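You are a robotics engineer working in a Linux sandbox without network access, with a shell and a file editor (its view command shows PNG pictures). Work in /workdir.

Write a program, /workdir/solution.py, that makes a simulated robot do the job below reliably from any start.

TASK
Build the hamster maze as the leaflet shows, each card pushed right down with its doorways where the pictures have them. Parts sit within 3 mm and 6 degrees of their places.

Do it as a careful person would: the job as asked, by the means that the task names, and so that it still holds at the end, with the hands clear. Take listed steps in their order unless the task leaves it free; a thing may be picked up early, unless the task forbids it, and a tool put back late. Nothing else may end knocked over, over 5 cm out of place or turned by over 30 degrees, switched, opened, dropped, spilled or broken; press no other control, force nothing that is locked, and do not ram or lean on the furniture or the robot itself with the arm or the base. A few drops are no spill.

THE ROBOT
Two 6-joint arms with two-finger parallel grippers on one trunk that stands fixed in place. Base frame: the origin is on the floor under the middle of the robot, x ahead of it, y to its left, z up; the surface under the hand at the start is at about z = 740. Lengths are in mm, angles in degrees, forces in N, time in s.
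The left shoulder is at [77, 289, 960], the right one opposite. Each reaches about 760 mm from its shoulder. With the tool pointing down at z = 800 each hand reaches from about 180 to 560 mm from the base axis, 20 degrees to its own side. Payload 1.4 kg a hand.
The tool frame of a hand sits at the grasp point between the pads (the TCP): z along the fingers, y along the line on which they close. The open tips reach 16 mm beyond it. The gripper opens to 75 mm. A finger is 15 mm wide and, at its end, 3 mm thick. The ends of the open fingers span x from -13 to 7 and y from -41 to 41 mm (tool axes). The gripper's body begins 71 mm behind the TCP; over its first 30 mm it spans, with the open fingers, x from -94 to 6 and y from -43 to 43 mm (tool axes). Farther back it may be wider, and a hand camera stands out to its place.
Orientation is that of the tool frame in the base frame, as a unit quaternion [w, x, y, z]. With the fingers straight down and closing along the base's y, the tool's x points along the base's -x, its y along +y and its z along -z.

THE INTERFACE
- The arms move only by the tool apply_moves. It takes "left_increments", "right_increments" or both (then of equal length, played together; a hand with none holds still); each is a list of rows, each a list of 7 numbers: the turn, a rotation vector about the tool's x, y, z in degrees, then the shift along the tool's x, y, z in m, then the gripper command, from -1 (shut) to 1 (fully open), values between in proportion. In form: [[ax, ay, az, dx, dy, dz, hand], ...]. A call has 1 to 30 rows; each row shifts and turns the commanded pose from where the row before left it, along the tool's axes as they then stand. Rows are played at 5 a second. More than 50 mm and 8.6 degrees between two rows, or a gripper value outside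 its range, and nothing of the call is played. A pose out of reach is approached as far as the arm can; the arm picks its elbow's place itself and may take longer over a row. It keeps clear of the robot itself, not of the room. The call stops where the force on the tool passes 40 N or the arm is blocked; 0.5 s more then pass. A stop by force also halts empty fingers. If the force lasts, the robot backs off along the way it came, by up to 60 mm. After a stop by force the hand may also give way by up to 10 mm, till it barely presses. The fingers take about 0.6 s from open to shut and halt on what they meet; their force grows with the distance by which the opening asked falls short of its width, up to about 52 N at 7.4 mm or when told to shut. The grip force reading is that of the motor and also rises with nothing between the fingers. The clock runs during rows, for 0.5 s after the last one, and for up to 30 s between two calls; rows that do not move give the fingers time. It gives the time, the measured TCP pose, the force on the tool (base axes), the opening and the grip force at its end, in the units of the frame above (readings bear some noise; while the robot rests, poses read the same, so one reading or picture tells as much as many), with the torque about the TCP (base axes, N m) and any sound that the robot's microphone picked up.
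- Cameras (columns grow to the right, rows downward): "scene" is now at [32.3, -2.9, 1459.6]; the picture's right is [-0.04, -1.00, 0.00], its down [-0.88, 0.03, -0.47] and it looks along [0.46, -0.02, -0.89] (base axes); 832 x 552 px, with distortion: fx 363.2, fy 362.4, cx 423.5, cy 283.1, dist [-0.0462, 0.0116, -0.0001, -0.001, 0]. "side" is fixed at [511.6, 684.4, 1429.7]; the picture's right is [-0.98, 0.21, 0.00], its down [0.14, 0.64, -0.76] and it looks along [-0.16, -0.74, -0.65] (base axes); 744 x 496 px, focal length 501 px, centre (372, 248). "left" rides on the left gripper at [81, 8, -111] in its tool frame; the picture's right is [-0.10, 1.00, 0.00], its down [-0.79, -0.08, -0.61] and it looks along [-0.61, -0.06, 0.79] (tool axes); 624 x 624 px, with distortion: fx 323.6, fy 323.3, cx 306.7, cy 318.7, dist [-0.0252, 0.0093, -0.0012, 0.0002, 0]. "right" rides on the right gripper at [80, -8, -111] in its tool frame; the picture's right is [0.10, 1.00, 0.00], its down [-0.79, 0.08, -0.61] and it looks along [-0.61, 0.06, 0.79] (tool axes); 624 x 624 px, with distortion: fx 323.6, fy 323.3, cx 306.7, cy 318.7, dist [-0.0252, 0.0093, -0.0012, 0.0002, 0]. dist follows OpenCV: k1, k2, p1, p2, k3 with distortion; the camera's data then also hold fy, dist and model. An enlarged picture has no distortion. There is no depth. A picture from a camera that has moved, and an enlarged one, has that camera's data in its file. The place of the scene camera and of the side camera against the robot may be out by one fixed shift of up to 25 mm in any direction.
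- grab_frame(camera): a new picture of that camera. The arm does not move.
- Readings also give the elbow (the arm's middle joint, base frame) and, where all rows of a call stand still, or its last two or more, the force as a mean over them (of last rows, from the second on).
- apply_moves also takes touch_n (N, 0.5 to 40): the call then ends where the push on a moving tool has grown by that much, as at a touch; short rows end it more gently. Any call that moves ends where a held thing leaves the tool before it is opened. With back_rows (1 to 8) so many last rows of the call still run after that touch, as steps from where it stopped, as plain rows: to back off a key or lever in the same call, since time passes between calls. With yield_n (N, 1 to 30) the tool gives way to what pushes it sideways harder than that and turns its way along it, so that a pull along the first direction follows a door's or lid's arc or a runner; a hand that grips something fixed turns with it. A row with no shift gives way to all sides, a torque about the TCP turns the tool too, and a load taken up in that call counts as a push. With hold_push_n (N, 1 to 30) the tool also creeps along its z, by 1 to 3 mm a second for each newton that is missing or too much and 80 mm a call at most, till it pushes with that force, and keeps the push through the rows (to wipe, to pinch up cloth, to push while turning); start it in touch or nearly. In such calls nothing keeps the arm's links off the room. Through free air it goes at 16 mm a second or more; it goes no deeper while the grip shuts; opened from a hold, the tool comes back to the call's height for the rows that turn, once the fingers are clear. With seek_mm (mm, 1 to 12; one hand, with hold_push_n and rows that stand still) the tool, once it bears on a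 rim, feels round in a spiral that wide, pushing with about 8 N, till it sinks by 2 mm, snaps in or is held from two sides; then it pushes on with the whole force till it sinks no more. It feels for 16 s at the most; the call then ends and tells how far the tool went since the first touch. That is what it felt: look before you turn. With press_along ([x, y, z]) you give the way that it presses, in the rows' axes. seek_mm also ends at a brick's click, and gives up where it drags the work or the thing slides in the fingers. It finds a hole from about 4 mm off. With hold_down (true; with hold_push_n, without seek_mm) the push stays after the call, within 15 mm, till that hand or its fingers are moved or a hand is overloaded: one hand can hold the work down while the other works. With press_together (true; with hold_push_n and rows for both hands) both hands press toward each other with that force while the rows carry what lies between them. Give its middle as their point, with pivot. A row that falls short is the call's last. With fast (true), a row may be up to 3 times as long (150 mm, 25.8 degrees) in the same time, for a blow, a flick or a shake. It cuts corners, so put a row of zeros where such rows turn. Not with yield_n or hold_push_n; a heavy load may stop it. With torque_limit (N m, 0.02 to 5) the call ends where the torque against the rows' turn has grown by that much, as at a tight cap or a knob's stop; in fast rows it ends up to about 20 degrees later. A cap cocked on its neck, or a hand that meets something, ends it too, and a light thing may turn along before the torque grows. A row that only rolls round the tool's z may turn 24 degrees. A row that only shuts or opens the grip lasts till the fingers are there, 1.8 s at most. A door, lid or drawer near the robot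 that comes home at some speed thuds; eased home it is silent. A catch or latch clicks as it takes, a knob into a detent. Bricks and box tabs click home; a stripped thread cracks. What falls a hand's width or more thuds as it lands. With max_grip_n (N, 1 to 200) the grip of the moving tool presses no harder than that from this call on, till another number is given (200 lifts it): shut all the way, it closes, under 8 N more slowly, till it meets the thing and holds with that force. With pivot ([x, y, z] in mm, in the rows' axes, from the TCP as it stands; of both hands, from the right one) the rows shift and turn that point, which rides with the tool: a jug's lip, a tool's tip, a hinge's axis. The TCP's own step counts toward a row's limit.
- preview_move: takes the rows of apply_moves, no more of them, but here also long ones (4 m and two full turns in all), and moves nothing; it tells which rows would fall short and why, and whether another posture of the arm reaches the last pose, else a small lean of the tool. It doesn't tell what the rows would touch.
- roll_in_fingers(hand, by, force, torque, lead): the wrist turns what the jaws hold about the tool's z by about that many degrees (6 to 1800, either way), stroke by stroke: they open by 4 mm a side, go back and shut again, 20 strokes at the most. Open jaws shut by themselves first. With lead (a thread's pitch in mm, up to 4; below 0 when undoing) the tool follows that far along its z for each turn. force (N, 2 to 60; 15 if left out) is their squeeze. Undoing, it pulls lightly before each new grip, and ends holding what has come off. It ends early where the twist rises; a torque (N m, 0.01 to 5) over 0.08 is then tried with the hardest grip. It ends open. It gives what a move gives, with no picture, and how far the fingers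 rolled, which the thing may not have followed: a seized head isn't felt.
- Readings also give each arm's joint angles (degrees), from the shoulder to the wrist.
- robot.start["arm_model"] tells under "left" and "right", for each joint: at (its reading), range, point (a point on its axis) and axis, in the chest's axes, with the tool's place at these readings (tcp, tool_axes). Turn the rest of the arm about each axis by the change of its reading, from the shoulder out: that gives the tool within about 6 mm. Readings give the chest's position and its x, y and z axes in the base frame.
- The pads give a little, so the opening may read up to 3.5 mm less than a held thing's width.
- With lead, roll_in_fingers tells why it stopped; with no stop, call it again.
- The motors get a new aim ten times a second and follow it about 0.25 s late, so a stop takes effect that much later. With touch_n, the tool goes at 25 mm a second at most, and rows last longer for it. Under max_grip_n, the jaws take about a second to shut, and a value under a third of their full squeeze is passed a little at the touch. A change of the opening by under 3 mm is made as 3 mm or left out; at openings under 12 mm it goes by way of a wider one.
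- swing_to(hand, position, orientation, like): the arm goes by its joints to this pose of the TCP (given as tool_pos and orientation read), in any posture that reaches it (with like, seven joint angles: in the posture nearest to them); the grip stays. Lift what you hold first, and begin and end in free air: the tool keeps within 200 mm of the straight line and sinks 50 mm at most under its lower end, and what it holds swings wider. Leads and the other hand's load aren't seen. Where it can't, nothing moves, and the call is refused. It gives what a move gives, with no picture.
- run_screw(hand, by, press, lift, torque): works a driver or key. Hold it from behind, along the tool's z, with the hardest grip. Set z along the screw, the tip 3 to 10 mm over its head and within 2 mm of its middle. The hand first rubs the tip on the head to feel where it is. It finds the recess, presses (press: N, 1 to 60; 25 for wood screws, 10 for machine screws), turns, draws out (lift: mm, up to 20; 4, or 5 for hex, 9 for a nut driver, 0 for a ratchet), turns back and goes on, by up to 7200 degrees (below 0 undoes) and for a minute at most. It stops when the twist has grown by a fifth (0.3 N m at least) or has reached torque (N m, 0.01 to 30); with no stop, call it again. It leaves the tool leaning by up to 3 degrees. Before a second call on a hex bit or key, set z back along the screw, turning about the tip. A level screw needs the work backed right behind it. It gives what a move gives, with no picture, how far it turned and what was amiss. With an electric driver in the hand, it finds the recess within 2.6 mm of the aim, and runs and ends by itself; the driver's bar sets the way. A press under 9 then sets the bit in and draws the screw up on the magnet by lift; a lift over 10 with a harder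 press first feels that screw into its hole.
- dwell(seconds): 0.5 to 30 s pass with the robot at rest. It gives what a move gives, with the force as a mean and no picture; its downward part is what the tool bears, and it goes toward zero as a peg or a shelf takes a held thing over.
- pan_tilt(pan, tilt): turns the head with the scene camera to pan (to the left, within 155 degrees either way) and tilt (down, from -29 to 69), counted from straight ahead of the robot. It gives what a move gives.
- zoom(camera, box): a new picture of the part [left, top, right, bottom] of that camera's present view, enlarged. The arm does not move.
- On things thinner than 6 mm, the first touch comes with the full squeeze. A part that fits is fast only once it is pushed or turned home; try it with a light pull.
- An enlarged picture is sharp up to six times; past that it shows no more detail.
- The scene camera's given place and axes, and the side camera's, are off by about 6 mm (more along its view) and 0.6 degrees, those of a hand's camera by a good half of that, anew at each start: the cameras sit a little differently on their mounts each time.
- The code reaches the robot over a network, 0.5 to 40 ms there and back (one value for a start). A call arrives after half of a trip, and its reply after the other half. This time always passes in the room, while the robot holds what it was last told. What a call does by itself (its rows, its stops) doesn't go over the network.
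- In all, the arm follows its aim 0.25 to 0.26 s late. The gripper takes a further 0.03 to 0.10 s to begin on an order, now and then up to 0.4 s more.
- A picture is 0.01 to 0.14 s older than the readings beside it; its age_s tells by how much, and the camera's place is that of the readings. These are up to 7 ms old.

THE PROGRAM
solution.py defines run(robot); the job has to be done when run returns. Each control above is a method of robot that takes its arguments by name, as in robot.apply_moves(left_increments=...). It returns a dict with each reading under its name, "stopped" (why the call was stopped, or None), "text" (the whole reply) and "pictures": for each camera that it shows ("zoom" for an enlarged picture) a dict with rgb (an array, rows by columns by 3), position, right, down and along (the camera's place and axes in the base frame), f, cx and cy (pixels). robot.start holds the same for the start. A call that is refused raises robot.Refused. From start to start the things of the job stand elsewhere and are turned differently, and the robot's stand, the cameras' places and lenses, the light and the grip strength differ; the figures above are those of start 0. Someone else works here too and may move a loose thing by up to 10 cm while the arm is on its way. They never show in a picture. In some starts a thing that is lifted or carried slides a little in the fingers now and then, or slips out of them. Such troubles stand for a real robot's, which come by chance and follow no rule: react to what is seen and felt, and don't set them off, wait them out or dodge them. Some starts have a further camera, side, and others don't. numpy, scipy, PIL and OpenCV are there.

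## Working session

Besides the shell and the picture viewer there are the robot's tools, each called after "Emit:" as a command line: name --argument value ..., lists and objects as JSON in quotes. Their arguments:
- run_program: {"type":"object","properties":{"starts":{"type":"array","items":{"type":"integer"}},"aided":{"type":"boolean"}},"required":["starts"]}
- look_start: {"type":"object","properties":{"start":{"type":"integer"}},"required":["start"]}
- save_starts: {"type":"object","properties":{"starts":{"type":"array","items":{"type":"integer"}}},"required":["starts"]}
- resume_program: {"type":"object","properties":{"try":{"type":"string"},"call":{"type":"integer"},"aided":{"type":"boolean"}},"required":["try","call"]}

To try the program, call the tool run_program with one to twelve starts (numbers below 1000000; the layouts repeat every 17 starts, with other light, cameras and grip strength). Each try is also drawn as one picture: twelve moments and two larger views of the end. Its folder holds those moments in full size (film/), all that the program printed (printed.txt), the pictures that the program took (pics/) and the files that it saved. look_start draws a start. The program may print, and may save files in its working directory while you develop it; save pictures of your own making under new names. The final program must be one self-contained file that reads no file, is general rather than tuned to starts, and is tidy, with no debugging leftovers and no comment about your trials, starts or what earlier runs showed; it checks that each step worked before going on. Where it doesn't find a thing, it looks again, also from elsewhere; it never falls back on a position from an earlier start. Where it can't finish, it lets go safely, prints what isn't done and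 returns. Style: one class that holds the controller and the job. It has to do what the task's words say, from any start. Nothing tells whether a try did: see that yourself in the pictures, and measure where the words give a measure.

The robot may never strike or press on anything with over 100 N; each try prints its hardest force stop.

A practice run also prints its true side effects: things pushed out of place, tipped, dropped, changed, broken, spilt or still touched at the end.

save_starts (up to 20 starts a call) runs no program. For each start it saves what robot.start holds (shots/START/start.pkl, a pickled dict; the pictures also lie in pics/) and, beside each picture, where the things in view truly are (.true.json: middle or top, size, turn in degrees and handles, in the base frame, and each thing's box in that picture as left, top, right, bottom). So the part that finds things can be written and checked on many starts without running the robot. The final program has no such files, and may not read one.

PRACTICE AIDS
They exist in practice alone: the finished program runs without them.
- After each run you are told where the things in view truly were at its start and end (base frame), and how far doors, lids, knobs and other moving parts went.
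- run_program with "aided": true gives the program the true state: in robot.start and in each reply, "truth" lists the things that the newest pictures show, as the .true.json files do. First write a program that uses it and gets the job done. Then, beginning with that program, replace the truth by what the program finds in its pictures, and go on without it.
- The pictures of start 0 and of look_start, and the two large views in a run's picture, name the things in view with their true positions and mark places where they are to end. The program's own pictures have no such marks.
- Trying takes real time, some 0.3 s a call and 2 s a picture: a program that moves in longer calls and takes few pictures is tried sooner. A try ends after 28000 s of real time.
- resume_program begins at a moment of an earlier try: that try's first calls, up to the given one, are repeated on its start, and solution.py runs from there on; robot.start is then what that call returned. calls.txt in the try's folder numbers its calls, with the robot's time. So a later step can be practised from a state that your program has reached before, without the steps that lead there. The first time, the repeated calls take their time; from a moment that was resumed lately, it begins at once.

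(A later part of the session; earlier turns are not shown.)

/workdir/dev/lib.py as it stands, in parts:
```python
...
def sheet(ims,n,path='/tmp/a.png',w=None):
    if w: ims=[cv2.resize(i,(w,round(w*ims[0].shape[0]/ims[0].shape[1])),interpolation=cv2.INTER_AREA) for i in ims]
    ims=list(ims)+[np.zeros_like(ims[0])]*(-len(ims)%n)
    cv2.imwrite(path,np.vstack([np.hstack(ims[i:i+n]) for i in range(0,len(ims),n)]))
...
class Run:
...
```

```bash
cd /workdir && for s in 505 501 502 509; do echo "== $s"; ./Q $s; done; ./L 509 | grep -n -B14 -A8 SETBACK | cut -c1-220
```

```text
== 505

32 purple cup left 15.9 set
76 purple cup left 9.0 SLID@104 IN True 0.41
139 right hurdle left 22.8 set
193 right hurdle left 3.5 set
234 right hurdle left 3.4 IN True 0.33
295 left hurdle left 2.0 SLID@322 SLID@345 C@345 C@365 C@386 C@409 C@427
   !!  429 SETBACK the left hurdle has turned too far in the fingers
 set set set
459 left hurdle left 4.9 IN True 0.26
506 blue card left 1.2 IN True 
563 yellow card left 1.4 IN True 
618 pink card left 2.2 IN True 
677 white card left 4.3 IN True 
735 orange card left 1.6 IN True 
792 green gate right 8.2 IN True 
858 red gate left 6.4 IN True 
932 flag left 4.3 IN True 
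== 501

36 purple cup left 27.6 set set
87 purple cup left 15.8 SLID@114 set
136 purple cup left 8.8 SLID@167 IN True 0.39
209 right hurdle right 41.9
   !!  215 SHORT right None ["right hand out of reach, approached as far as the arm can: row 4 (row 4: the arm would meet the robot's body; short by 4.0 mm 
 set
263 right hurdle left 18.8 set set set
330 right hurdle left 3.9 IN True 0.51
399 left hurdle left 1.8 IN True 0.57
456 blue card left 1.3 SLID@517 IN(high) True 
528 yellow card left 1.4 IN True 
588 pink card right 4.6 IN True 
657 white card right 2.1 IN True 
729 orange card right 1.6 IN True 
782 green gate right 3.8 IN True 
849 red gate right 4.4 IN True 
915 flag left 3.5 IN True 
== 502

26 purple cup left 14.5 set
77 purple cup right 7.1 IN
   !!  139 SHORT right None ["right hand out of reach, approached as far as the arm can: row 1 (row 1: the arm can't take that pose from this posture; short
 True 0.61
149 right hurdle left 30.6 set
219 right hurdle right 7.4 IN True 0.48
300 left hurdle left 16.3 set
347 left hurdle left 8.4 IN True 0.17
408 blue card left 4.9 IN True 
475 yellow card left 12.4 IN True 
539 pink card right 5.1 IN True 
624 white card right 3.8 IN True 
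701 orange card right 2.8 IN True 
772 green gate right 25.1 IN True 
845 red gate right 28.6 SLID@873 SLID@897 C@897 C@919 IN True 
962 flag left 16.1 IN True 
== 509

27 purple cup left 10.0
   !!  45 SETBACK the purple cup is not where it was

53 purple cup left 10.4 SLID@91 SLID@99 IN True 0.54
130 right hurdle left 3.7 IN True 0.26
189 left hurdle left 4.5 IN True 0.1
238 blue card left 1.4 IN True 
301 yellow card left 1.7 SLID@328 IN True 
359 pink card left 3.6 IN True 
419 white card left 6.5 SLID@464 IN True 
498 orange card left 2.3 IN True 
564 green gate right 11.4 IN True 
656 red gate left 10.9 IN True 
727 flag left 15.4 IN True 
11- 21 sighting right hurdle [-8 360 9] 1.1 [-9.67 356.91 9.]
12- 21 sighting left hurdle [54 162 9] 0.9 [49. 157.46 9.]
13- 21 route 1 0.0 63
14- 26 look left 0.78 837 [-3.33 0.83 0.72 0.71 -0.61 -0.33] [0.25 0.16 0.32 0.04]
15- 27 examine purple cup [-153.15 410.02 -6.] 0.78 80 0.57 [-153.3 409.92 -6.] [0. 0. 1.] [(0.85, 0), (0.53, 88), (0.52, 180), (0.43, 88)]
16- 27 study [0.85 0.53 0.52 0.43]
17- 27 PICK purple cup left 10.0 width 30.5 span 30.5 gape 22 [-0.39 0.51 -0.77] [-147.46 402.4 10.9]
18- 28 route 1 0.0 73
19- 32 look left 0.82 62 [1.05 -0.44 -5.66 0.72 0.04 -0.37] [0.55 1.22 0.92 0.5]
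20- 33 follow 0.7 59 0.21 [2.09 -0.39 2.15]
21- 38 look left 0.8 67 [1.15 0.08 -4.55 0.39 0.03 -0.31] [0.69 0.91 0.73 0.45]
22- 39 follow 0.55 45 0.24 [1.08 -0.01 0.81]
23- 44 look left 0.79 69 [3.7 0.36 -4.99 0.18 0.22 -0.16] [1.03 1.02 0.64 0.53]
24- 45 follow 0.44 36 0.18 [2.59 0.94 1.61]
25: 45 SETBACK the purple cup is not where it was
26- 47 route 1 0.0 75
27- 52 look left 0.79 788 [1.64 1.14 -0.03 0.15 -0.09 -0.09] [0.28 0.17 0.35 0.04]
28- 53 examine purple cup [-154.59 412.12 -6.] 0.77 78 0.4 [-153.26 409.8 -6.] [0. 0. 1.] [(0.79, 0), (0.47, 180), (0.43, 88), (0.36, 88)]
29- 53 study [0.79 0.47 0.43 0.36]
30- 53 PICK purple cup left 10.4 width 30.5 span 30.5 gape 22 [0.04 0.64 -0.77] [-153.87 400.3 10.9]
31- 54 route 1 0.0 59
32- 58 look left 0.93 85 [-1.55 0.67 1.8 -0.11 -0.85 -0.28] [0.2 1.93 1. 0.26]
33- 59 follow 0.79 71 0.2 [1.89 -0.07 -0.1]
```

```bash
cd /workdir && ./L 505 | awk '$1>=295 && $1<=460' | grep -v route | cut -c1-200
```

```text
 295 examine left hurdle [-148.08 288.86 9.] 0.88 140 1.0 [-148.21 289.12 9.] [0. 0. 1.] [(1.11, 0), (0.92, 180), (0.58, 135), (0.49, 46)]
 295 study [1.11 0.92 0.58 0.49]
 295 PICK left hurdle left 2.0 width 12 span 12 gape 22 [0.04 -0.17 -0.98] [-149.02 292.62 23.6]
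 299 look left 0.89 372 [0.22 -0.03 -0.39 0.21 -0.27 0.01] [0.17 0.09 0.32 0.05]
 300 follow 0.89 138 1.0 [0.03 -0.11 0.03]
 303 look left 0.82 269 [0.58 0.29 -0.24 0.03 -0.06 -0.08] [0.14 0.09 0.31 0.05]
 304 follow 0.92 153 0.96 [-0.05 -0.05 0.1]
 307 look left 0.82 195 [0.47 0.3 -0.27 0.06 -0.06 0.02] [0.09 0.08 0.26 0.06]
 308 follow 0.86 143 0.65 [-0.02 -0. 0.03]
 308 at grasp [0.27 0.68 0.5 -0.09 0.1 -0.12]
 309 width 11.2
 310 look left 0.78 170 [0.31 0.18 0.01 0.02 -0.15 -0.01] [0.11 0.11 0.26 0.08]
 311 gripped 0.91 87 [0.15 0.08 0.04 0.74 -0.08 -0.24] [0.08 0.18 0.34 0.62 0.46 0.24] [-0.14 0.12 0.05 -0.2 0.7 -0.28]
 311 gripped 0.91 87 [0.15 0.08 0.04 0.73 -0.03 -0.14] [0.08 0.18 0.34 0.62 0.46 0.24] [-0.14 0.12 0.05 -0.2 0.7 -0.28]
 311 gripped 0.9 87 [0.15 0.09 0.04 0.74 0.01 -0.05] [0.08 0.18 0.34 0.62 0.46 0.24] [-0.13 0.12 0.05 -0.2 0.73 -0.28]
 314 look left 0.82 292 [0.21 -0.08 -0.34 0.06 -0.21 -0.1] [0.16 0.11 0.33 0.07]
 314 held 0.79 77 [0. 0.04 0.25 -0.13 0. 0.13] slid 0.77 75 [0.09 -0.28 1.33] 1.0 
 314 PLACE 0.7 [0. 93. 6.] [0. 0. 1.] True
 318 look left 0.74 590 [0.37 0.16 -1. 0.19 0.04 -0.05] [0.11 0.1 0.1 0.02]
 321 overview 0.83 [-0. -0.14 0.14 0.1 0.03 0.04]
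 322 side view scene 0.93 483 [-0.02 -0.07 0.42 0.06 -0.1 0.04] [0.12 0.08 0.19]
 322 closely 0.67 74 [0. 0.05 0.3 -0.08 0. 0.12] slid 0.81 88 [0.03 -2.99 3.02] 8.49 SLID
 322 held 0.83 81 [0. 0.03 -0.47 -0.05 0. 0.01] slid 0.83 81 [0. -1.31 0.89] 0.86 
 329 look left 0.74 555 [0.07 -0.21 0.32 0.19 -0.07 -0.02] [0.06 0.03 0.06 0.02]
 329 held 0.82 54 [0. 0.05 -0.41 -0.14 0. 0.1] slid 0.89 59 [0.03 -0.05 4.09] 4.29 
 329 hover [-0.46 -2.85 2.55 -0.43 -3. 2.55] 7.53
 332 look left 0.75 557 [0.11 -0.31 0.12 0.12 -0.05 -0.06] [0.05 0.03 0.05 0.02]
 332 held 0.82 52 [-0. 0.03 -0.38 -0.1 0. 0.07] slid 0.87 55 [0.03 0.17 4.53] 4.84 
 332 hover [0. 0.08 2.41 0.09 -0.29 2.69] 5.63
 334 down [1.08 2.39 5.93 1.1 -0.51 -0.51]
 336 down [1.1 2.4 5.83 1.1 -0.51 -0.51]
 338 down [1.11 2.45 5.69 1.09 -0.5 -0.51]
 340 down [1.12 2.43 5.66 1.08 -0.49 -0.52]
 341 look left 0.74 534 [-0.06 0.55 -1.04 -0.12 0.1 0.] [0.05 0.03 0.05 0.02]
 344 overview 0.82 [0.04 -0.03 0.23 0.05 0.07 0.01]
 345 side view scene 0.93 432 [0.06 -0.02 0.36 0.05 -0.21 0.02] [0.12 0.09 0.22]
 345 closely 0.78 46 [0. -0.01 -0.34 -0.08 0. -0.01] slid 0.91 56 [-0.31 0.05 7.14] 7.98 SLID
 345 held 0.9 56 [0. -0. -0.05 -0.07 0. 0.09] slid 0.9 58 [0.01 -0.61 1.42] 1.2 
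 345 CAUGHT [-0.65 3.26 9.4 -0.8 2.7 4.48]
 352 look left 0.73 491 [0.41 -0.37 0.51 0.09 0.01 -0.] [0.07 0.03 0.06 0.03]
 352 held 0.95 44 [0. -0.05 0.25 0.01 0. -0.07] slid 0.95 44 [0. 0.06 0.65] 0.54 
 352 hover [-0.05 -0.51 2.56 -0.06 -0.48 2.54] 7.05
 354 down [0.92 2.66 8.04 0.89 -0.32 0.05]
 356 down [0.89 2.48 4.88 0.55 -0.22 0.04]
 358 down [1.1 3.21 4.91 0.46 -0.19 0.04]
 360 down [1.14 3.32 4.73 0.31 -0.14 0.04]
 361 look left 0.72 460 [-1.05 -0.48 -0.72 0.06 0.14 0.26] [0.06 0.03 0.06 0.03]
 364 overview 0.81 [-0.06 -0.04 0.29 0.06 0.08 0.01]
 365 side view scene 0.9 507 [0.11 -0.01 0.35 0.01 -0.19 0.02] [0.1 0.08 0.19]
 365 closely 0.95 37 [0. -0.07 0.36 -0. 0. -0.09] slid 0.94 37 [-0. -0.24 1.92] 3.04 
 365 held 0.94 37 [0. -0.02 0.05 -0. 0. -0.09] slid 0.95 37 [-0.01 -0.41 1.37] 1.22 
 365 CAUGHT [2.02 2.88 4.84 2. 2.95 4.95]
 372 look left 0.73 499 [0.95 0.3 0.62 0.06 0.08 -0.04] [0.07 0.03 0.07 0.03]
 372 held 0.89 36 [0. -0.03 -0.02 0. 0. -0.13] slid 0.92 38 [0. -0.59 1.6] 1.45 
 372 hover [-0.69 -0.45 2.56 -0.73 -0.25 2.54] 6.09
 375 look left 0.73 492 [0.35 -0.15 0.38 0.01 0.03 -0.09] [0.07 0.03 0.06 0.03]
 375 held 0.87 38 [0. 0.01 0.02 -0. 0. -0.06] slid 0.88 38 [0. -0.29 0.98] 0.82 
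 375 hover [-0.12 -0.3 2.56 -0.11 -0.32 2.54] 6.14
 377 down [0.16 0.86 4.44 0.39 -0.06 -0.03]
 379 down [0.09 0.7 3.99 0.32 -0.05 -0.02]
 381 down [0.11 0.73 4. 0.32 -0.05 -0.02]
 382 look left 0.75 487 [-0.09 0.41 -0.63 -0.13 0.11 -0.02] [0.06 0.03 0.06 0.03]
 385 overview 0.82 [0.03 -0.11 0.31 0.07 0.1 0.01]
 386 side view scene 0.89 493 [0.19 0.1 0.12 -0.01 -0.25 0.02] [0.11 0.09 0.2]
 386 closely 0.96 30 [-0. 0.05 -0.28 -0. -0. -0.04] slid 0.96 30 [-0. -0.33 0.05] 0.11 
 386 held 0.96 30 [-0. 0.01 -0.05 0. 0. -0.03] slid 0.96 30 [-0. -0.14 0.29] 0.25 
 386 CAUGHT [0.25 1.15 4.8 0.24 1.19 4.89]
 393 look left 0.72 486 [0.39 -0.45 0.1 0.15 0.02 0.04] [0.07 0.03 0.06 0.03]
 393 held 0.88 46 [0. 0. -0.04 0. 0. -0.09] slid 0.89 49 [-0. -0.37 1.] 0.88 
 393 hover [-0.15 -1.59 2.66 -0.16 -1.53 2.44] 8.22
 398 look left 0.73 485 [-0.22 0.15 -0.25 -0.04 -0.02 0.03] [0.07 0.03 0.06 0.03]
 398 held 0.95 46 [0. 0.01 -0.02 -0. 0. -0.01] slid 0.94 46 [0. -0.3 0.81] 0.72 
 398 hover [0.27 -0.08 2.6 0.31 -0.26 2.5] 5.9
 400 down [0.66 1.05 5.02 0.3 -0.02 -0.24]
 402 down [0.65 1.02 4.56 0.24 0. -0.24]
 404 down [0.72 1.22 4.7 0.27 -0.01 -0.24]
 405 look left 0.73 463 [0.03 0.01 -0.23 -0.03 0.11 -0.01] [0.06 0.03 0.06 0.03]
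 408 overview 0.82 [0.09 -0.12 0.28 0.07 0.1 0.01]
 409 side view scene 0.89 488 [0.19 0.03 0.3 -0.01 -0.21 0.01] [0.12 0.09 0.2]
 409 closely 0.93 33 [-0. -0.02 -0.14 -0. 0. -0.02] slid 0.93 33 [-0. -0.34 0.57] 0.92 
 409 held 0.93 33 [0. 0. -0.01 -0. 0. -0.02] slid 0.93 33 [-0. -0.19 0.56] 0.49 
 409 CAUGHT [1.52 1.32 4.96 1.55 1.17 5.]
 416 look left 0.73 503 [0.22 -0.24 0.56 0.11 0.06 -0.] [0.06 0.03 0.06 0.03]
 416 held 0.85 36 [0. -0.03 0.06 0. 0. -0.03] slid 0.85 36 [0.01 -0.11 0.5] 0.43 
 416 hover [0.12 -0.29 2.5 0.12 -0.27 2.6] 7.01
 418 down [0.26 0.46 4.32 0.36 -0.2 0.03]
 420 down [0.29 0.69 3.82 0.29 -0.17 0.02]
 422 down [0.39 0.99 3.88 0.29 -0.17 0.02]
 423 look left 0.72 463 [0.11 -0.29 -0.65 0.15 0. 0.03] [0.06 0.03 0.06 0.03]
 426 overview 0.81 [0.05 -0.07 0.39 0.05 0.12 0.]
 427 side view scene 0.86 481 [0.34 0.06 0.04 0.02 -0.28 0.01] [0.12 0.09 0.21]
 427 closely 0.91 27 [-0. 0.04 -0.33 -0. -0. 0.03] slid 0.9 27 [-0.01 0.02 -1.1] 1.81 
 427 held 0.91 27 [-0. 0.01 -0.03 -0. -0. 0.03] slid 0.91 27 [-0.01 0.23 -0.81] 0.69 
 427 CAUGHT [-0.43 0.86 4.65 -0.42 0.83 4.84]
 429 SETBACK the left hurdle has turned too far in the fingers
 431 PLACE 11.9 [0. 335. 0.] [-0. -0. 1.] False
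 435 look left 0.72 470 [0.46 0.04 -0.21 0.13 -0.1 -0.06] [0.13 0.04 0.1 0.02]
 435 held 0.8 78 [0. 0.01 0.17 0.02 -0. 0.22] slid 0.84 82 [0.04 0.62 -1.37] 1.31 
 438 look left 0.74 348 [0.45 0.17 -1.11 -0.17 0.46 0.03] [0.11 0.02 0.15 0.02]
 438 held 0.78 76 [0. -0.03 0.25 0.01 0. 0.11] slid 0.83 81 [0.03 -0.85 -5.43] 6.35 
 440 set down [-0.29 0.3 4.04 -0.16 0.1 -0.13] 4.04
 442 set down [-0.05 0.04 3.22 -0.19 0.03 -0.14] 3.22
 444 set down [0.2 -0.06 1.96 -0.16 -0. -0.14] 1.96
 453 look left 0.82 907 [0.85 0.06 0.65 0.12 -0.03 -0.06] [0.12 0.06 0.11 0.02]
 454 examine left hurdle [0. 335. 9.] 0.86 135 1.0 [-0.03 336.71 9.] [0. 0. 1.] [(1.09, 0), (1.05, 180), (0.52, 116), (0.44, 90)]
 454 study [1.09 1.05 0.52 0.44]
 458 look left 0.74 392 [0.09 -0.39 -0.07 0.15 -0.24 0.] [0.25 0.07 0.1 0.03]
 459 examine left hurdle [-0.03 336.71 9.] 0.93 148 0.91 [0.58 336.92 9.] [0. 0. 1.] [(1.13, 0), (0.93, 180), (0.44, 90), (0.41, 90)]
 459 study [2.21 1.95 0.76 0.73]
 459 PICK left hurdle left 4.9 width 12 span 12 gape 22 [-0. 0.34 -0.94] [0.61 324.73 23.44]
```

Emit:
run_program --starts '[597,598,599,600,601,602,603,604,605,606,607,608]'

```text
start 597: the program ran to its end; ended at 1419 s after 833 calls; force stops 0; side effects: none; picture: runs/058_start597/film.png
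truly, at the start (base frame, mm): striped hurdle middle [315.0, 241.0, 762.0], turned 17.0 degrees; striped hurdle middle [541.0, 393.0, 766.0], turned -129.0 degrees; purple treat cup middle [481.0, 395.0, 768.0], turned 69.0 degrees; blue maze card middle [488.0, 200.0, 785.0], turned 0.0 degrees; yellow maze card middle [488.0, 262.0, 785.0], turned 0.0 degrees; pink maze card middle [508.0, -222.0, 785.0], turned 0.0 degrees; white maze card middle [508.0, -274.0, 785.0], turned 0.0 degrees; orange maze card middle [508.0, -170.0, 785.0], turned 0.0 degrees; green start gate middle [548.0, -335.0, 795.0], turned -90.0 degrees; red goal gate middle [473.0, -335.0, 795.0], turned -90.0 degrees; black maze flag middle [573.0, 337.0, 814.0], turned -90.0 degrees
truly, at the end (base frame, mm): striped hurdle middle [473.0, -83.0, 772.0], turned -90.0 degrees; striped hurdle middle [474.0, 103.0, 772.0], turned 90.0 degrees; purple treat cup middle [536.0, -83.0, 774.0], turned 55.0 degrees; blue maze card middle [442.0, 10.0, 791.0], turned -90.0 degrees; yellow maze card middle [504.0, 10.0, 791.0], turned -90.0 degrees; pink maze card middle [473.0, 72.0, 791.0], turned 0.0 degrees; white maze card middle [473.0, 11.0, 791.0], turned 0.0 degrees; orange maze card middle [473.0, -52.0, 791.0], turned 0.0 degrees; green start gate middle [374.0, 103.0, 801.0], turned -90.0 degrees; red goal gate middle [572.0, -83.0, 801.0], turned -90.0 degrees; black maze flag middle [578.0, -39.0, 820.0], turned -90.0 degrees
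The maze is built.
real 2681 cpu 325 {'apply_moves': 1146, 'dwell': 474, 'grab_frame': 154, 'pan_tilt': 31, 'zoom': 94, 'swing_to': 113}

start 598: the program ran to its end; ended at 1273 s after 808 calls; force stops 0; side effects: none; picture: runs/058_start598/film.png
truly, at the start (base frame, mm): striped hurdle middle [283.0, 306.0, 766.0], turned -61.0 degrees; striped hurdle middle [413.0, 229.0, 766.0], turned -27.0 degrees; purple treat cup middle [374.0, 418.0, 751.0], turned 50.0 degrees; blue maze card middle [438.0, 200.0, 785.0], turned 0.0 degrees; yellow maze card middle [438.0, 262.0, 785.0], turned 0.0 degrees; pink maze card middle [458.0, -222.0, 785.0], turned 0.0 degrees; white maze card middle [458.0, -274.0, 785.0], turned 0.0 degrees; orange maze card middle [458.0, -170.0, 785.0], turned 0.0 degrees; green start gate middle [498.0, -335.0, 795.0], turned -90.0 degrees; red goal gate middle [423.0, -335.0, 795.0], turned -90.0 degrees; black maze flag middle [523.0, 337.0, 814.0], turned -90.0 degrees; maze base middle [423.0, 10.0, 788.0], turned -90.0 degrees; hamster maze kit board middle [423.0, 10.0, 758.0], turned -90.0 degrees
truly, at the end (base frame, mm): striped hurdle middle [422.0, 104.0, 772.0], turned 90.0 degrees; striped hurdle middle [423.0, -83.0, 772.0], turned 90.0 degrees; purple treat cup middle [484.0, -84.0, 774.0], turned -180.0 degrees; blue maze card middle [392.0, 10.0, 791.0], turned -90.0 degrees; yellow maze card middle [454.0, 10.0, 791.0], turned -90.0 degrees; pink maze card middle [423.0, 72.0, 791.0], turned 0.0 degrees; white maze card middle [423.0, 11.0, 791.0], turned 0.0 degrees; orange maze card middle [422.0, -52.0, 791.0], turned 0.0 degrees; green start gate middle [324.0, 103.0, 801.0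], turned -90.0 degrees; red goal gate middle [521.0, -82.0, 801.0], turned -90.0 degrees; black maze flag middle [528.0, -39.0, 820.0], turned -90.0 degrees
The maze is built.
real 2339 cpu 226 {'apply_moves': 1004, 'dwell': 449, 'grab_frame': 163, 'pan_tilt': 22, 'zoom': 56, 'swing_to': 78}

start 599: the program ran to its end; ended at 1341 s after 861 calls; force stops 0; side effects: none; picture: runs/058_start599/film.png
truly, at the start (base frame, mm): striped hurdle middle [275.0, 342.0, 766.0], turned 81.0 degrees; striped hurdle middle [416.0, 337.0, 766.0], turned -152.0 degrees; purple treat cup middle [372.0, 273.0, 768.0], turned 89.0 degrees; blue maze card middle [388.0, 150.0, 785.0], turned 0.0 degrees; yellow maze card middle [388.0, 212.0, 785.0], turned 0.0 degrees; pink maze card middle [408.0, -272.0, 785.0], turned 0.0 degrees; white maze card middle [408.0, -324.0, 785.0], turned 0.0 degrees; orange maze card middle [408.0, -220.0, 785.0], turned 0.0 degrees; green start gate middle [448.0, -385.0, 795.0], turned -90.0 degrees; red goal gate middle [373.0, -385.0, 795.0], turned -90.0 degrees; black maze flag middle [473.0, 286.0, 814.0], turned -90.0 degrees; maze base middle [373.0, -40.0, 788.0], turned -90.0 degrees; hamster maze kit board middle [373.0, -40.0, 758.0], turned -90.0 degrees; hamster maze leaflet middle [655.0, 40.0, 873.0], turned -93.0 degrees
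truly, at the end (base frame, mm): striped hurdle middle [373.0, -132.0, 772.0], turned 91.0 degrees; striped hurdle middle [374.0, 53.0, 772.0], turned 90.0 degrees; purple treat cup middle [434.0, -132.0, 774.0], turned 87.0 degrees; blue maze card middle [342.0, -40.0, 791.0], turned -90.0 degrees; yellow maze card middle [404.0, -40.0, 791.0], turned -90.0 degrees; pink maze card middle [373.0, 23.0, 791.0], turned 0.0 degrees; white maze card middle [373.0, -40.0, 791.0], turned 0.0 degrees; orange maze card middle [373.0, -102.0, 791.0], turned 0.0 degrees; green start gate middle [275.0, 53.0, 801.0], turned -90.0 degrees; red goal gate middle [471.0, -133.0, 801.0], turned -90.0 degrees; black maze flag middle [478.0, -90.0, 820.0], turned -88.0 degrees
Trying anew, as the right hurdle is not where it was
The maze is built.
real 2468 cpu 208 {'apply_moves': 1076, 'dwell': 522, 'grab_frame': 181, 'pan_tilt': 28, 'zoom': 72, 'swing_to': 110}

start 600: the program ran to its end; ended at 1515 s after 949 calls; force stops 0; side effects: none; picture: runs/058_start600/film.png
truly, at the start (base frame, mm): striped hurdle middle [635.0, 414.0, 746.0], turned 89.0 degrees; striped hurdle middle [426.0, 378.0, 766.0], turned -172.0 degrees; purple treat cup middle [561.0, 470.0, 751.0], turned -175.0 degrees; blue maze card middle [488.0, 250.0, 785.0], turned 0.0 degrees; yellow maze card middle [488.0, 312.0, 785.0], turned 0.0 degrees; pink maze card middle [508.0, -172.0, 785.0], turned 0.0 degrees; white maze card middle [508.0, -224.0, 785.0], turned 0.0 degrees; orange maze card middle [508.0, -120.0, 785.0], turned 0.0 degrees; green start gate middle [548.0, -285.0, 795.0], turned -90.0 degrees; red goal gate middle [473.0, -285.0, 795.0], turned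 -90.0 degrees; black maze flag middle [573.0, 387.0, 814.0], turned -90.0 degrees
truly, at the end (base frame, mm): striped hurdle middle [472.0, 154.0, 772.0], turned -90.0 degrees; striped hurdle middle [473.0, -33.0, 772.0], turned 89.0 degrees; purple treat cup middle [536.0, -34.0, 774.0], turned -160.0 degrees; blue maze card middle [442.0, 60.0, 791.0], turned -90.0 degrees; yellow maze card middle [504.0, 60.0, 791.0], turned -90.0 degrees; pink maze card middle [473.0, 122.0, 791.0], turned 0.0 degrees; white maze card middle [473.0, 60.0, 791.0], turned 0.0 degrees; orange maze card middle [473.0, -2.0, 791.0], turned 0.0 degrees; green start gate middle [374.0, 153.0, 801.0], turned -90.0 degrees; red goal gate middle [571.0, -33.0, 801.0], turned -90.0 degrees; black maze flag middle [577.0, 10.0, 820.0], turned -91.0 degrees
The maze is built.
real 2730 cpu 304 {'apply_moves': 1124, 'dwell': 505, 'grab_frame': 179, 'pan_tilt': 25, 'zoom': 94, 'swing_to': 115}

start 601: the program ran to its end; ended at 1665 s after 1052 calls; force stops 0; side effects: none; picture: runs/058_start601/film.png
truly, at the start (base frame, mm): striped hurdle middle [455.0, 425.0, 766.0], turned -56.0 degrees; striped hurdle middle [492.0, 491.0, 766.0], turned 157.0 degrees; purple treat cup middle [300.0, 469.0, 755.0], turned 88.0 degrees; blue maze card middle [488.0, 300.0, 785.0], turned 0.0 degrees; yellow maze card middle [488.0, 362.0, 785.0], turned 0.0 degrees; pink maze card middle [508.0, -122.0, 785.0], turned 0.0 degrees; white maze card middle [508.0, -174.0, 785.0], turned 0.0 degrees; orange maze card middle [508.0, -70.0, 785.0], turned 0.0 degrees; green start gate middle [548.0, -235.0, 795.0], turned -90.0 degrees; red goal gate middle [473.0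, -235.0, 795.0], turned -90.0 degrees; black maze flag middle [573.0, 437.0, 814.0], turned -90.0 degrees
truly, at the end (base frame, mm): striped hurdle middle [473.0, 203.0, 772.0], turned 90.0 degrees; striped hurdle middle [473.0, 17.0, 772.0], turned 90.0 degrees; purple treat cup middle [536.0, 16.0, 774.0], turned -122.0 degrees; blue maze card middle [443.0, 110.0, 791.0], turned -90.0 degrees; yellow maze card middle [505.0, 110.0, 791.0], turned -90.0 degrees; pink maze card middle [473.0, 172.0, 791.0], turned 0.0 degrees; white maze card middle [474.0, 110.0, 791.0], turned 0.0 degrees; orange maze card middle [474.0, 48.0, 791.0], turned 0.0 degrees; green start gate middle [375.0, 203.0, 801.0], turned -90.0 degrees; red goal gate middle [572.0, 17.0, 801.0], turned -90.0 degrees; black maze flag middle [578.0, 61.0, 820.0], turned -90.0 degrees
The maze is built.
real 3124 cpu 383 {'apply_moves': 1243, 'dwell': 574, 'grab_frame': 217, 'pan_tilt': 35, 'zoom': 123, 'swing_to': 165}

start 602: the program ran to its end; ended at 1445 s after 910 calls; force stops 0; side effects: none; picture: runs/058_start602/film.png
truly, at the start (base frame, mm): striped hurdle middle [331.0, 346.0, 766.0], turned -107.0 degrees; striped hurdle middle [259.0, 38.0, 746.0], turned 104.0 degrees; purple treat cup middle [457.0, 429.0, 755.0], turned -5.0 degrees; blue maze card middle [438.0, 200.0, 785.0], turned 0.0 degrees; yellow maze card middle [438.0, 262.0, 785.0], turned 0.0 degrees; pink maze card middle [458.0, -222.0, 785.0], turned 0.0 degrees; white maze card middle [458.0, -274.0, 785.0], turned 0.0 degrees; orange maze card middle [458.0, -170.0, 785.0], turned 0.0 degrees; green start gate middle [498.0, -335.0, 795.0], turned -90.0 degrees;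 red goal gate middle [423.0, -335.0, 795.0], turned -90.0 degrees; black maze flag middle [523.0, 337.0, 814.0], turned -90.0 degrees; maze base middle [423.0, 10.0, 788.0], turned -90.0 degrees; hamster maze kit board middle [423.0, 10.0, 758.0], turned -90.0 degrees; hamster maze leaflet middle [725.0, 88.0, 873.0], turned -89.0 degrees
truly, at the end (base frame, mm): striped hurdle middle [423.0, 103.0, 772.0], turned 90.0 degrees; striped hurdle middle [422.0, -84.0, 772.0], turned 90.0 degrees; purple treat cup middle [486.0, -84.0, 774.0], turned -164.0 degrees; blue maze card middle [392.0, 10.0, 791.0], turned -90.0 degrees; yellow maze card middle [454.0, 10.0, 791.0], turned -90.0 degrees; pink maze card middle [423.0, 72.0, 791.0], turned 0.0 degrees; white maze card middle [423.0, 10.0, 791.0], turned 0.0 degrees; orange maze card middle [422.0, -52.0, 791.0], turned 0.0 degrees; green start gate middle [325.0, 102.0, 801.0], turned -90.0 degrees; red goal gate middle [522.0, -83.0, 801.0], turned -90.0 degrees; black maze flag middle [529.0, -40.0, 820.0], turned -88.0 degrees
The maze is built.
real 2742 cpu 277 {'apply_moves': 1172, 'dwell': 528, 'grab_frame': 169, 'pan_tilt': 23, 'zoom': 74, 'swing_to': 117}

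start 603: the program ran to its end; ended at 1769 s after 998 calls; force stops 0; side effects: none; picture: runs/058_start603/film.png
truly, at the start (base frame, mm): striped hurdle middle [391.0, 406.0, 766.0], turned -110.0 degrees; striped hurdle middle [205.0, 143.0, 746.0], turned 64.0 degrees; purple treat cup middle [206.0, 304.0, 755.0], turned -91.0 degrees; blue maze card middle [388.0, 250.0, 785.0], turned 0.0 degrees; yellow maze card middle [388.0, 312.0, 785.0], turned 0.0 degrees; pink maze card middle [408.0, -172.0, 785.0], turned 0.0 degrees; white maze card middle [408.0, -224.0, 785.0], turned 0.0 degrees; orange maze card middle [408.0, -120.0, 785.0], turned 0.0 degrees; green start gate middle [448.0, -285.0, 795.0], turned -90.0 degrees; red goal gate middle [373.0, -285.0, 795.0], turned -90.0 degrees; black maze flag middle [473.0, 387.0, 814.0], turned -90.0 degrees; maze base middle [373.0, 60.0, 788.0], turned -90.0 degrees; hamster maze kit board middle [373.0, 60.0, 758.0], turned -90.0 degrees
truly, at the end (base frame, mm): striped hurdle middle [372.0, 153.0, 772.0], turned 90.0 degrees; striped hurdle middle [372.0, -32.0, 772.0], turned 90.0 degrees; purple treat cup middle [435.0, -34.0, 774.0], turned -170.0 degrees; blue maze card middle [342.0, 60.0, 791.0], turned -90.0 degrees; yellow maze card middle [404.0, 60.0, 791.0], turned -90.0 degrees; pink maze card middle [373.0, 122.0, 791.0], turned 0.0 degrees; white maze card middle [373.0, 60.0, 791.0], turned 0.0 degrees; orange maze card middle [374.0, -2.0, 791.0], turned 0.0 degrees; green start gate middle [275.0, 153.0, 801.0], turned -90.0 degrees; red goal gate middle [471.0, -34.0, 801.0], turned -90.0 degrees; black maze flag middle [479.0, 11.0, 820.0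], turned -88.0 degrees
Trying anew, as the left hand has met something on its way down
Trying anew, as the purple cup is not where it was
The maze is built.
real 3257 cpu 449 {'apply_moves': 1383, 'dwell': 516, 'grab_frame': 189, 'pan_tilt': 31, 'zoom': 110, 'swing_to': 125}

start 604: the program ran to its end; ended at 580 s after 316 calls; force stops 0; side effects: none; picture: runs/058_start604/film.png
truly, at the start (base frame, mm): striped hurdle middle [461.0, 237.0, 766.0], turned 175.0 degrees; striped hurdle middle [646.0, 127.0, 766.0], turned 180.0 degrees; purple treat cup middle [495.0, 374.0, 751.0], turned 180.0 degrees; blue maze card middle [538.0, 150.0, 785.0], turned 0.0 degrees; yellow maze card middle [538.0, 212.0, 785.0], turned 0.0 degrees; pink maze card middle [558.0, -272.0, 785.0], turned 0.0 degrees; white maze card middle [558.0, -324.0, 785.0], turned 0.0 degrees; orange maze card middle [558.0, -220.0, 785.0], turned 0.0 degrees; green start gate middle [598.0, -385.0, 795.0], turned -90.0 degrees; red goal gate middle [523.0, -385.0, 795.0], turned -90.0 degrees; black maze flag middle [623.0, 287.0, 814.0], turned -90.0 degrees
truly, at the end (base frame, mm): striped hurdle middle [523.0, -134.0, 772.0], turned 90.0 degrees; striped hurdle middle [526.0, 53.0, 772.0], turned 90.0 degrees; purple treat cup middle [585.0, -133.0, 774.0], turned -163.0 degrees; blue maze card middle [538.0, 150.0, 785.0], turned 0.0 degrees; yellow maze card middle [538.0, 212.0, 785.0], turned 0.0 degrees; pink maze card middle [558.0, -272.0, 785.0], turned 0.0 degrees; white maze card middle [558.0, -324.0, 785.0], turned 0.0 degrees; orange maze card middle [558.0, -220.0, 785.0], turned 0.0 degrees; green start gate middle [598.0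, -385.0, 795.0], turned -90.0 degrees; red goal gate middle [523.0, -385.0, 795.0], turned -90.0 degrees; black maze flag middle [623.0, 287.0, 814.0], turned -90.0 degrees; maze base middle [523.0, -40.0, 788.0], turned -90.0 degrees; hamster maze kit board middle [523.0, -40.0, 758.0], turned -90.0 degrees; hamster maze leaflet middle [814.0, -53.0, 873.0], turned -91.0 degrees
Trying anew, as no hand can bring the left hurdle to its place
Trying anew, as no hand can bring the left hurdle to its place
Trying anew, as no hand can bring the left hurdle to its place
Trying anew, as no hand can bring the left hurdle to its place
Trying anew, as no hand can bring the left hurdle to its place
ABORT too many setbacks
real 1422 cpu 289 {'apply_moves': 412, 'dwell': 152, 'grab_frame': 77, 'pan_tilt': 7, 'zoom': 53, 'swing_to': 42}

start 605: the program ran to its end; ended at 1527 s after 893 calls; force stops 0; side effects: none; picture: runs/058_start605/film.png
truly, at the start (base frame, mm): striped hurdle middle [491.0, 527.0, 749.0], turned -158.0 degrees; striped hurdle middle [226.0, 480.0, 766.0], turned 140.0 degrees; purple treat cup middle [208.0, 423.0, 751.0], turned 103.0 degrees; blue maze card middle [388.0, 300.0, 785.0], turned 0.0 degrees; yellow maze card middle [388.0, 362.0, 785.0], turned 0.0 degrees; pink maze card middle [408.0, -122.0, 785.0], turned 0.0 degrees; white maze card middle [408.0, -174.0, 785.0], turned 0.0 degrees; orange maze card middle [408.0, -70.0, 785.0], turned 0.0 degrees; green start gate middle [448.0, -235.0, 795.0], turned -90.0 degrees; red goal gate middle [373.0, -235.0, 795.0], turned -90.0 degrees; black maze flag middle [473.0, 436.0, 814.0], turned -90.0 degrees
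truly, at the end (base frame, mm): striped hurdle middle [373.0, 203.0, 772.0], turned -90.0 degrees; striped hurdle middle [373.0, 18.0, 772.0], turned 90.0 degrees; purple treat cup middle [435.0, 16.0, 774.0], turned -36.0 degrees; blue maze card middle [342.0, 110.0, 791.0], turned -90.0 degrees; yellow maze card middle [404.0, 110.0, 791.0], turned -90.0 degrees; pink maze card middle [374.0, 172.0, 791.0], turned 0.0 degrees; white maze card middle [373.0, 110.0, 791.0], turned 0.0 degrees; orange maze card middle [374.0, 48.0, 791.0], turned 0.0 degrees; green start gate middle [275.0, 203.0, 801.0], turned -90.0 degrees; red goal gate middle [472.0, 17.0, 801.0], turned -90.0 degrees; black maze flag middle [479.0, 61.0, 820.0], turned -88.0 degrees
The maze is built.
real 2964 cpu 380 {'apply_moves': 1285, 'dwell': 506, 'grab_frame': 177, 'pan_tilt': 45, 'zoom': 97, 'swing_to': 97}

start 606: the program ran to its end; ended at 1269 s after 809 calls; force stops 0; side effects: none; picture: runs/058_start606/film.png
truly, at the start (base frame, mm): striped hurdle middle [390.0, 333.0, 766.0], turned 47.0 degrees; striped hurdle middle [338.0, 326.0, 766.0], turned 120.0 degrees; purple treat cup middle [298.0, 57.0, 755.0], turned 86.0 degrees; blue maze card middle [488.0, 150.0, 785.0], turned 0.0 degrees; yellow maze card middle [488.0, 212.0, 785.0], turned 0.0 degrees; pink maze card middle [508.0, -272.0, 785.0], turned 0.0 degrees; white maze card middle [508.0, -324.0, 785.0], turned 0.0 degrees; orange maze card middle [508.0, -220.0, 785.0], turned 0.0 degrees; green start gate middle [548.0, -385.0, 795.0], turned -90.0 degrees; red goal gate middle [473.0, -385.0, 795.0], turned -90.0 degrees; black maze flag middle [573.0, 287.0, 814.0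], turned -90.0 degrees
truly, at the end (base frame, mm): striped hurdle middle [473.0, 54.0, 772.0], turned -90.0 degrees; striped hurdle middle [472.0, -133.0, 772.0], turned 90.0 degrees; purple treat cup middle [535.0, -133.0, 774.0], turned -87.0 degrees; blue maze card middle [442.0, -40.0, 791.0], turned -90.0 degrees; yellow maze card middle [504.0, -40.0, 791.0], turned -90.0 degrees; pink maze card middle [473.0, 23.0, 791.0], turned 0.0 degrees; white maze card middle [473.0, -39.0, 791.0], turned 0.0 degrees; orange maze card middle [473.0, -102.0, 791.0], turned 0.0 degrees; green start gate middle [374.0, 53.0, 801.0], turned -90.0 degrees; red goal gate middle [571.0, -133.0, 801.0], turned -90.0 degrees; black maze flag middle [578.0, -89.0, 820.0], turned -91.0 degrees
The maze is built.
real 2333 cpu 196 {'apply_moves': 1033, 'dwell': 457, 'grab_frame': 152, 'pan_tilt': 32, 'zoom': 49, 'swing_to': 88}

start 607: the program ran to its end; ended at 1338 s after 875 calls; force stops 0; side effects: none; picture: runs/058_start607/film.png
truly, at the start (base frame, mm): striped hurdle middle [225.0, 449.0, 766.0], turned 103.0 degrees; striped hurdle middle [377.0, 564.0, 746.0], turned 9.0 degrees; purple treat cup middle [236.0, 567.0, 755.0], turned 2.0 degrees; blue maze card middle [388.0, 350.0, 785.0], turned 0.0 degrees; yellow maze card middle [388.0, 412.0, 785.0], turned 0.0 degrees; pink maze card middle [408.0, -72.0, 785.0], turned 0.0 degrees; white maze card middle [408.0, -124.0, 785.0], turned 0.0 degrees; orange maze card middle [408.0, -20.0, 785.0], turned 0.0 degrees; green start gate middle [448.0, -185.0, 795.0], turned -90.0 degrees; red goal gate middle [373.0, -185.0, 795.0], turned -90.0 degrees; black maze flag middle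 [473.0, 487.0, 814.0], turned -90.0 degrees; maze base middle [373.0, 160.0, 788.0], turned -90.0 degrees; hamster maze kit board middle [373.0, 160.0, 758.0], turned -90.0 degrees
truly, at the end (base frame, mm): striped hurdle middle [373.0, 253.0, 772.0], turned -90.0 degrees; striped hurdle middle [374.0, 67.0, 772.0], turned 90.0 degrees; purple treat cup middle [437.0, 67.0, 774.0], turned -53.0 degrees; blue maze card middle [343.0, 160.0, 791.0], turned -90.0 degrees; yellow maze card middle [405.0, 160.0, 791.0], turned -90.0 degrees; pink maze card middle [373.0, 222.0, 791.0], turned 0.0 degrees; white maze card middle [374.0, 160.0, 791.0], turned 0.0 degrees; orange maze card middle [374.0, 98.0, 791.0], turned 0.0 degrees; green start gate middle [275.0, 253.0, 801.0], turned -90.0 degrees; red goal gate middle [472.0, 67.0, 801.0], turned -90.0 degrees; black maze flag middle [478.0, 111.0, 820.0], turned -92.0 degrees
The maze is built.
real 2572 cpu 247 {'apply_moves': 1083, 'dwell': 512, 'grab_frame': 173, 'pan_tilt': 45, 'zoom': 63, 'swing_to': 130}

start 608: the program ran to its end; ended at 1055 s after 718 calls; force stops 0; side effects: none; picture: runs/058_start608/film.png
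truly, at the start (base frame, mm): striped hurdle middle [275.0, 299.0, 766.0], turned -56.0 degrees; striped hurdle middle [369.0, 470.0, 749.0], turned -35.0 degrees; purple treat cup middle [406.0, 421.0, 768.0], turned -103.0 degrees; blue maze card middle [438.0, 250.0, 785.0], turned 0.0 degrees; yellow maze card middle [438.0, 312.0, 785.0], turned 0.0 degrees; pink maze card middle [458.0, -172.0, 785.0], turned 0.0 degrees; white maze card middle [458.0, -224.0, 785.0], turned 0.0 degrees; orange maze card middle [458.0, -120.0, 785.0], turned 0.0 degrees; green start gate middle [498.0, -285.0, 795.0], turned -90.0 degrees; red goal gate middle [423.0, -285.0, 795.0], turned -90.0 degrees; black maze flag middle [523.0, 386.0, 814.0], turned -90.0 degrees; maze base middle [423.0, 60.0, 788.0], turned -90.0 degrees; hamster maze kit board middle [423.0, 60.0, 758.0], turned -90.0 degrees
truly, at the end (base frame, mm): striped hurdle middle [422.0, -33.0, 772.0], turned -90.0 degrees; striped hurdle middle [423.0, 153.0, 772.0], turned 89.0 degrees; purple treat cup middle [485.0, -34.0, 774.0], turned -104.0 degrees; blue maze card middle [392.0, 60.0, 791.0], turned -90.0 degrees; yellow maze card middle [454.0, 60.0, 791.0], turned -90.0 degrees; pink maze card middle [423.0, 122.0, 791.0], turned 0.0 degrees; white maze card middle [423.0, 60.0, 791.0], turned 0.0 degrees; orange maze card middle [423.0, -2.0, 791.0], turned 0.0 degrees; green start gate middle [325.0, 153.0, 801.0], turned -90.0 degrees; red goal gate middle [521.0, -33.0, 801.0], turned -90.0 degrees; black maze flag middle [528.0, 11.0, 820.0], turned -89.0 degrees; mini soy flask middle [801.0, 265.0, 1435.0], turned -90.0 degrees
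The maze is built.
real 1872 cpu 116 {'apply_moves': 888, 'dwell': 413, 'grab_frame': 156, 'pan_tilt': 19, 'zoom': 48, 'swing_to': 81}
```

```bash
cd /workdir && ./Q 604; ./L 604 | awk '$1>=225' | grep -v route | cut -c1-210; for s in 599 603; do ./Q $s; done
```

```text
26 purple cup left 14.4 C@73 SLID@82 IN True 0.1
116 right hurdle left 18.8 IN True 0.38
193 left hurdle left 24.3 set
245 left hurdle left 8.4 IN False 9.7
   !!  316 SETBACK no hand can bring the left hurdle to its place

   !!  316 SETBACK no hand can bring the left hurdle to its place

   !!  316 SETBACK no hand can bring the left hurdle to its place

   !!  316 SETBACK no hand can bring the left hurdle to its place

   !!  316 SETBACK no hand can bring the left hurdle to its place

 228 look left 0.88 1312 [-0.55 -0.73 0.96 0.01 0. -0.15] [0.04 0.06 0.06 0.02]
 228 held 0.82 76 [0. -0.01 -0.01 -0. 0. -0.03] slid 0.83 78 [0.04 0.13 0.6] 0.79 
 233 look left 0.81 736 [-0.58 -0.18 0.04 -0.08 0.06 -0.05] [0.03 0.06 0.05 0.02]
 233 held 0.85 79 [0. 0.01 0.01 -0.05 -0. -0.01] slid 0.81 77 [0.03 -0.05 -0.23] 0.31 
 235 set down [-0.86 -0.27 -0.69 -0.55 0.14 0.49] -0.94
 244 look left 0.82 1230 [0.6 -0.01 0.55 0.02 0.03 -0.13] [0.08 0.07 0.16 0.01]
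 245 examine left hurdle [-70. 330. 9.] 0.99 161 1.0 [-69.71 328.53 9.] [0. 0. 1.] [(1.22, 0), (1.01, 180), (0.74, 90), (0.65, 90)]
 245 study [1.22 1.01 0.74 0.65]
 245 PICK left hurdle left 8.4 width 12 span 12 gape 22 [0.24 -0.24 -0.94] [-67. 325.86 23.44]
 249 look left 0.85 1281 [0.37 0.24 0.31 0. 0.07 -0.09] [0.07 0.05 0.09 0.01]
 250 follow 0.97 146 1.0 [-0.04 0.07 -0.05]
 253 look left 0.84 1149 [0.1 -0.24 0.03 0.01 0. 0.02] [0.05 0.05 0.09 0.01]
 254 follow 0.94 126 1.0 [-0.02 0.01 -0.01]
 257 look left 0.82 902 [0.18 -0.14 0.13 0.04 0.07 -0.02] [0.04 0.04 0.1 0.01]
 258 follow 0.92 124 1.0 [0.05 -0.03 -0.03]
 266 at grasp [-0.54 0.45 -0.46 0.04 0. -0.05]
 267 width 11.1
 268 look left 0.84 898 [-0.6 0.3 -0.48 -0.14 -0.16 -0.] [0.04 0.04 0.09 0.01]
 269 gripped 0.92 89 [-0.03 -0.08 0.06 -0.18 -0.24 0.09] [0.32 0.32 0.3 0.53 0.59 0.24] [-0.01 0.08 0.1 0.07 0.3 0.07]
 269 gripped 0.92 89 [-0.03 -0.08 0.06 -0.15 -0.27 0.13] [0.32 0.32 0.3 0.53 0.59 0.24] [-0.01 0.08 0.1 0.06 0.3 0.07]
 269 gripped 0.89 88 [0.26 -0.35 0.03 0.42 0.15 0.14] [0.28 0.27 0.31 0.61 0.7 0.24] [0.51 0.09 -0.18 0.11 -0.4 0.02]
 272 look left 0.85 1281 [0.61 -0.38 0.65 0.01 0.01 -0.05] [0.06 0.05 0.09 0.01]
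 272 held 0.82 83 [0. 0.04 -0.35 -0.06 0. 0.06] slid 0.81 82 [0.03 -0.33 0.3] 0.38 
 272 PLACE 6.0 [0. 93. 6.] [0. 0. 1.] True
 276 look left 0.81 1045 [1.58 0.72 -0.27 -0.05 0.07 0.07] [0.1 0.06 0.07 0.03]
 279 overview 0.75 [-0.47 -0.26 0.6 0.17 -0.05 0.12]
 280 side view scene 0.84 823 [-0.69 0.45 0.59 -0.12 -0.03 0.04] [0.14 0.06 0.18]
 280 closely 0.85 167 [-0.76 -0.07 2.03 -0.04 -0.01 0.11] slid 0.83 165 [-0.8 2.14 0.1] 0.2 
 280 held 0.87 89 [-0. 0.03 -1.2 -0.08 0. -0.06] slid 0.88 89 [0.02 -1.23 0.2] 0.19 
 283 look left 0.85 644 [0.78 0.72 -0.37 0.01 0.17 0.13] [0.08 0.05 0.04 0.04]
 283 held 0.82 15 [-0. 0.04 0.17 -0.01 -0. -0.03] slid 0.81 15 [-0.01 0.4 -0.57] 0.89 
 283 hover [0.94 0.45 2.63 0.9 0.64 2.47] 8.32
 292 look left 0.84 608 [0.42 0.14 0.6 0.05 0.03 0.09] [0.09 0.05 0.04 0.04]
 292 held 1.0 1 [0. 0. 0.33 0. 0. -0.] slid 1.0 1 [0. 0.3 0.26] 0.25 
 292 hover [-0.02 -0. 2.59 0.09 -0.48 2.51] 2.52
 294 down [0.04 -0.35 3.85 0.02 0.01 -0.63]
 296 down [-0.78 -1.97 1.87 -0.3 0.17 -0.63]
 298 down [-0.23 -1.55 0.9 -0.34 0.03 0.44]
 300 down [-0.3 -1.44 0.59 -0.29 0.03 0.35]
 300 IN left hurdle True
 309 look left 0.83 1242 [0.01 0.48 1.21 0.18 0.04 0.03] [0.07 0.08 0.08 0.02]
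 310 examine left hurdle [0. 93. 15.] 0.81 114 0.59 [2.55 93.08 15.68] [-0.61 -0. -0.8] [(0.81, 143), (0.81, 43), (0.69, 90), (0.64, 90)]
 310 study [0.81 0.81 0.69 0.64]
 315 look left 0.84 1256 [1.02 -0.16 0.64 -0.07 -0.08 -0.18] [0.11 0.07 0.07 0.01]
 316 examine left hurdle [2.55 93.08 15.68] 0.77 115 0.83 [2.56 93.14 15.41] [-0.74 -0.01 -0.67] [(0.85, 132), (0.83, 90), (0.82, 90), (0.78, 90)]
 316 study [1.6 0.92 0.91 1.33]
 316 placed False 9.7 [9.21 0.23 15.47]
 316 SETBACK no hand can bring the left hurdle to its place
 316 SETBACK no hand can bring the left hurdle to its place
 316 SETBACK no hand can bring the left hurdle to its place
 316 SETBACK no hand can bring the left hurdle to its place
 316 SETBACK no hand can bring the left hurdle to its place

26 purple cup left 10.1 SLID@64 IN True 0.38
92 right hurdle left 5.0
   !!  101 SETBACK the right hurdle is not where it was

114 right hurdle left 5.1 C@167 IN True 0.26
205 left hurdle left 2.5 IN True 0.43
256 blue card left 1.5 IN True 
319 yellow card left 2.1 IN True 
390 pink card right 1.6 IN True 
460 white card right 1.4 IN True 
526 orange card right 1.3 IN True 
590 green gate right 2.4 SLID@617 IN p-0.51 p-0.83 True 
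720 red gate right 2.5 IN True 
790 flag left 6.6 SLID@818 IN True 

36 purple cup left 27.9
   !!  50 SHORT left None ["left hand out of reach, approached as far as the arm can: row 4 (row 4: the arm would meet the robot's body; short by 4.0 mm and

   !!  53 SHORT left None ["left hand out of reach, approached as far as the arm can: row 4 (row 4: the arm would meet the robot's body; short by 4.0 mm and

   !!  55 SETBACK the left hand has met something on its way down

57 purple cup left 28.8 set
105 purple cup left 8.7 SLID@132 set
157 purple cup right 3.7
   !!  162 SETBACK the purple cup is not where it was

180 right hurdle right 44.4 set
235 right hurdle left 20.3 set
282 right hurdle left 3.8 IN True 0.48
357 left hurdle left 1.8 IN True 0.36
418 purple cup right 3.7 IN
   !!  472 SHORT right None ["right hand out of reach, approached as far as the arm can: row 1 (row 1: the arm can't take that pose from this posture; short
 True 0.5
475 blue card left 1.3 IN True 
533 yellow card left 1.4 IN True 
600 pink card right 4.5 IN True 
658 white card right 2.0 IN True 
721 orange card right 1.6 IN True 
792 green gate right 3.7 IN True 
862 red gate right 4.3 SLID@892 IN True 
939 flag left 3.5 SLID@966 IN True 
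```

```bash
cd /workdir && cat > dev/t100.py <<'EOF'
exec(open('/workdir/dev/lib.py').read())
R=Run('604');print(list(R.files)[-14:])
ims=[]
for n in (283,292,309,310,315,316):
    im=cv2.imread(R.files[min(R.files,key=lambda m:abs(m-n))]);ims.append(cv2.resize(im,(520,520)))
sheet(ims,3)
EOF
python3 dev/t100.py; ls runs/058_start604/
```

```text
[257, 258, 268, 269, 272, 276, 279, 280, 283, 292, 309, 310, 315, 316]
calls.txt
film
film.png
log.pkl
log.txt
pics
printed.txt
solution.py
```

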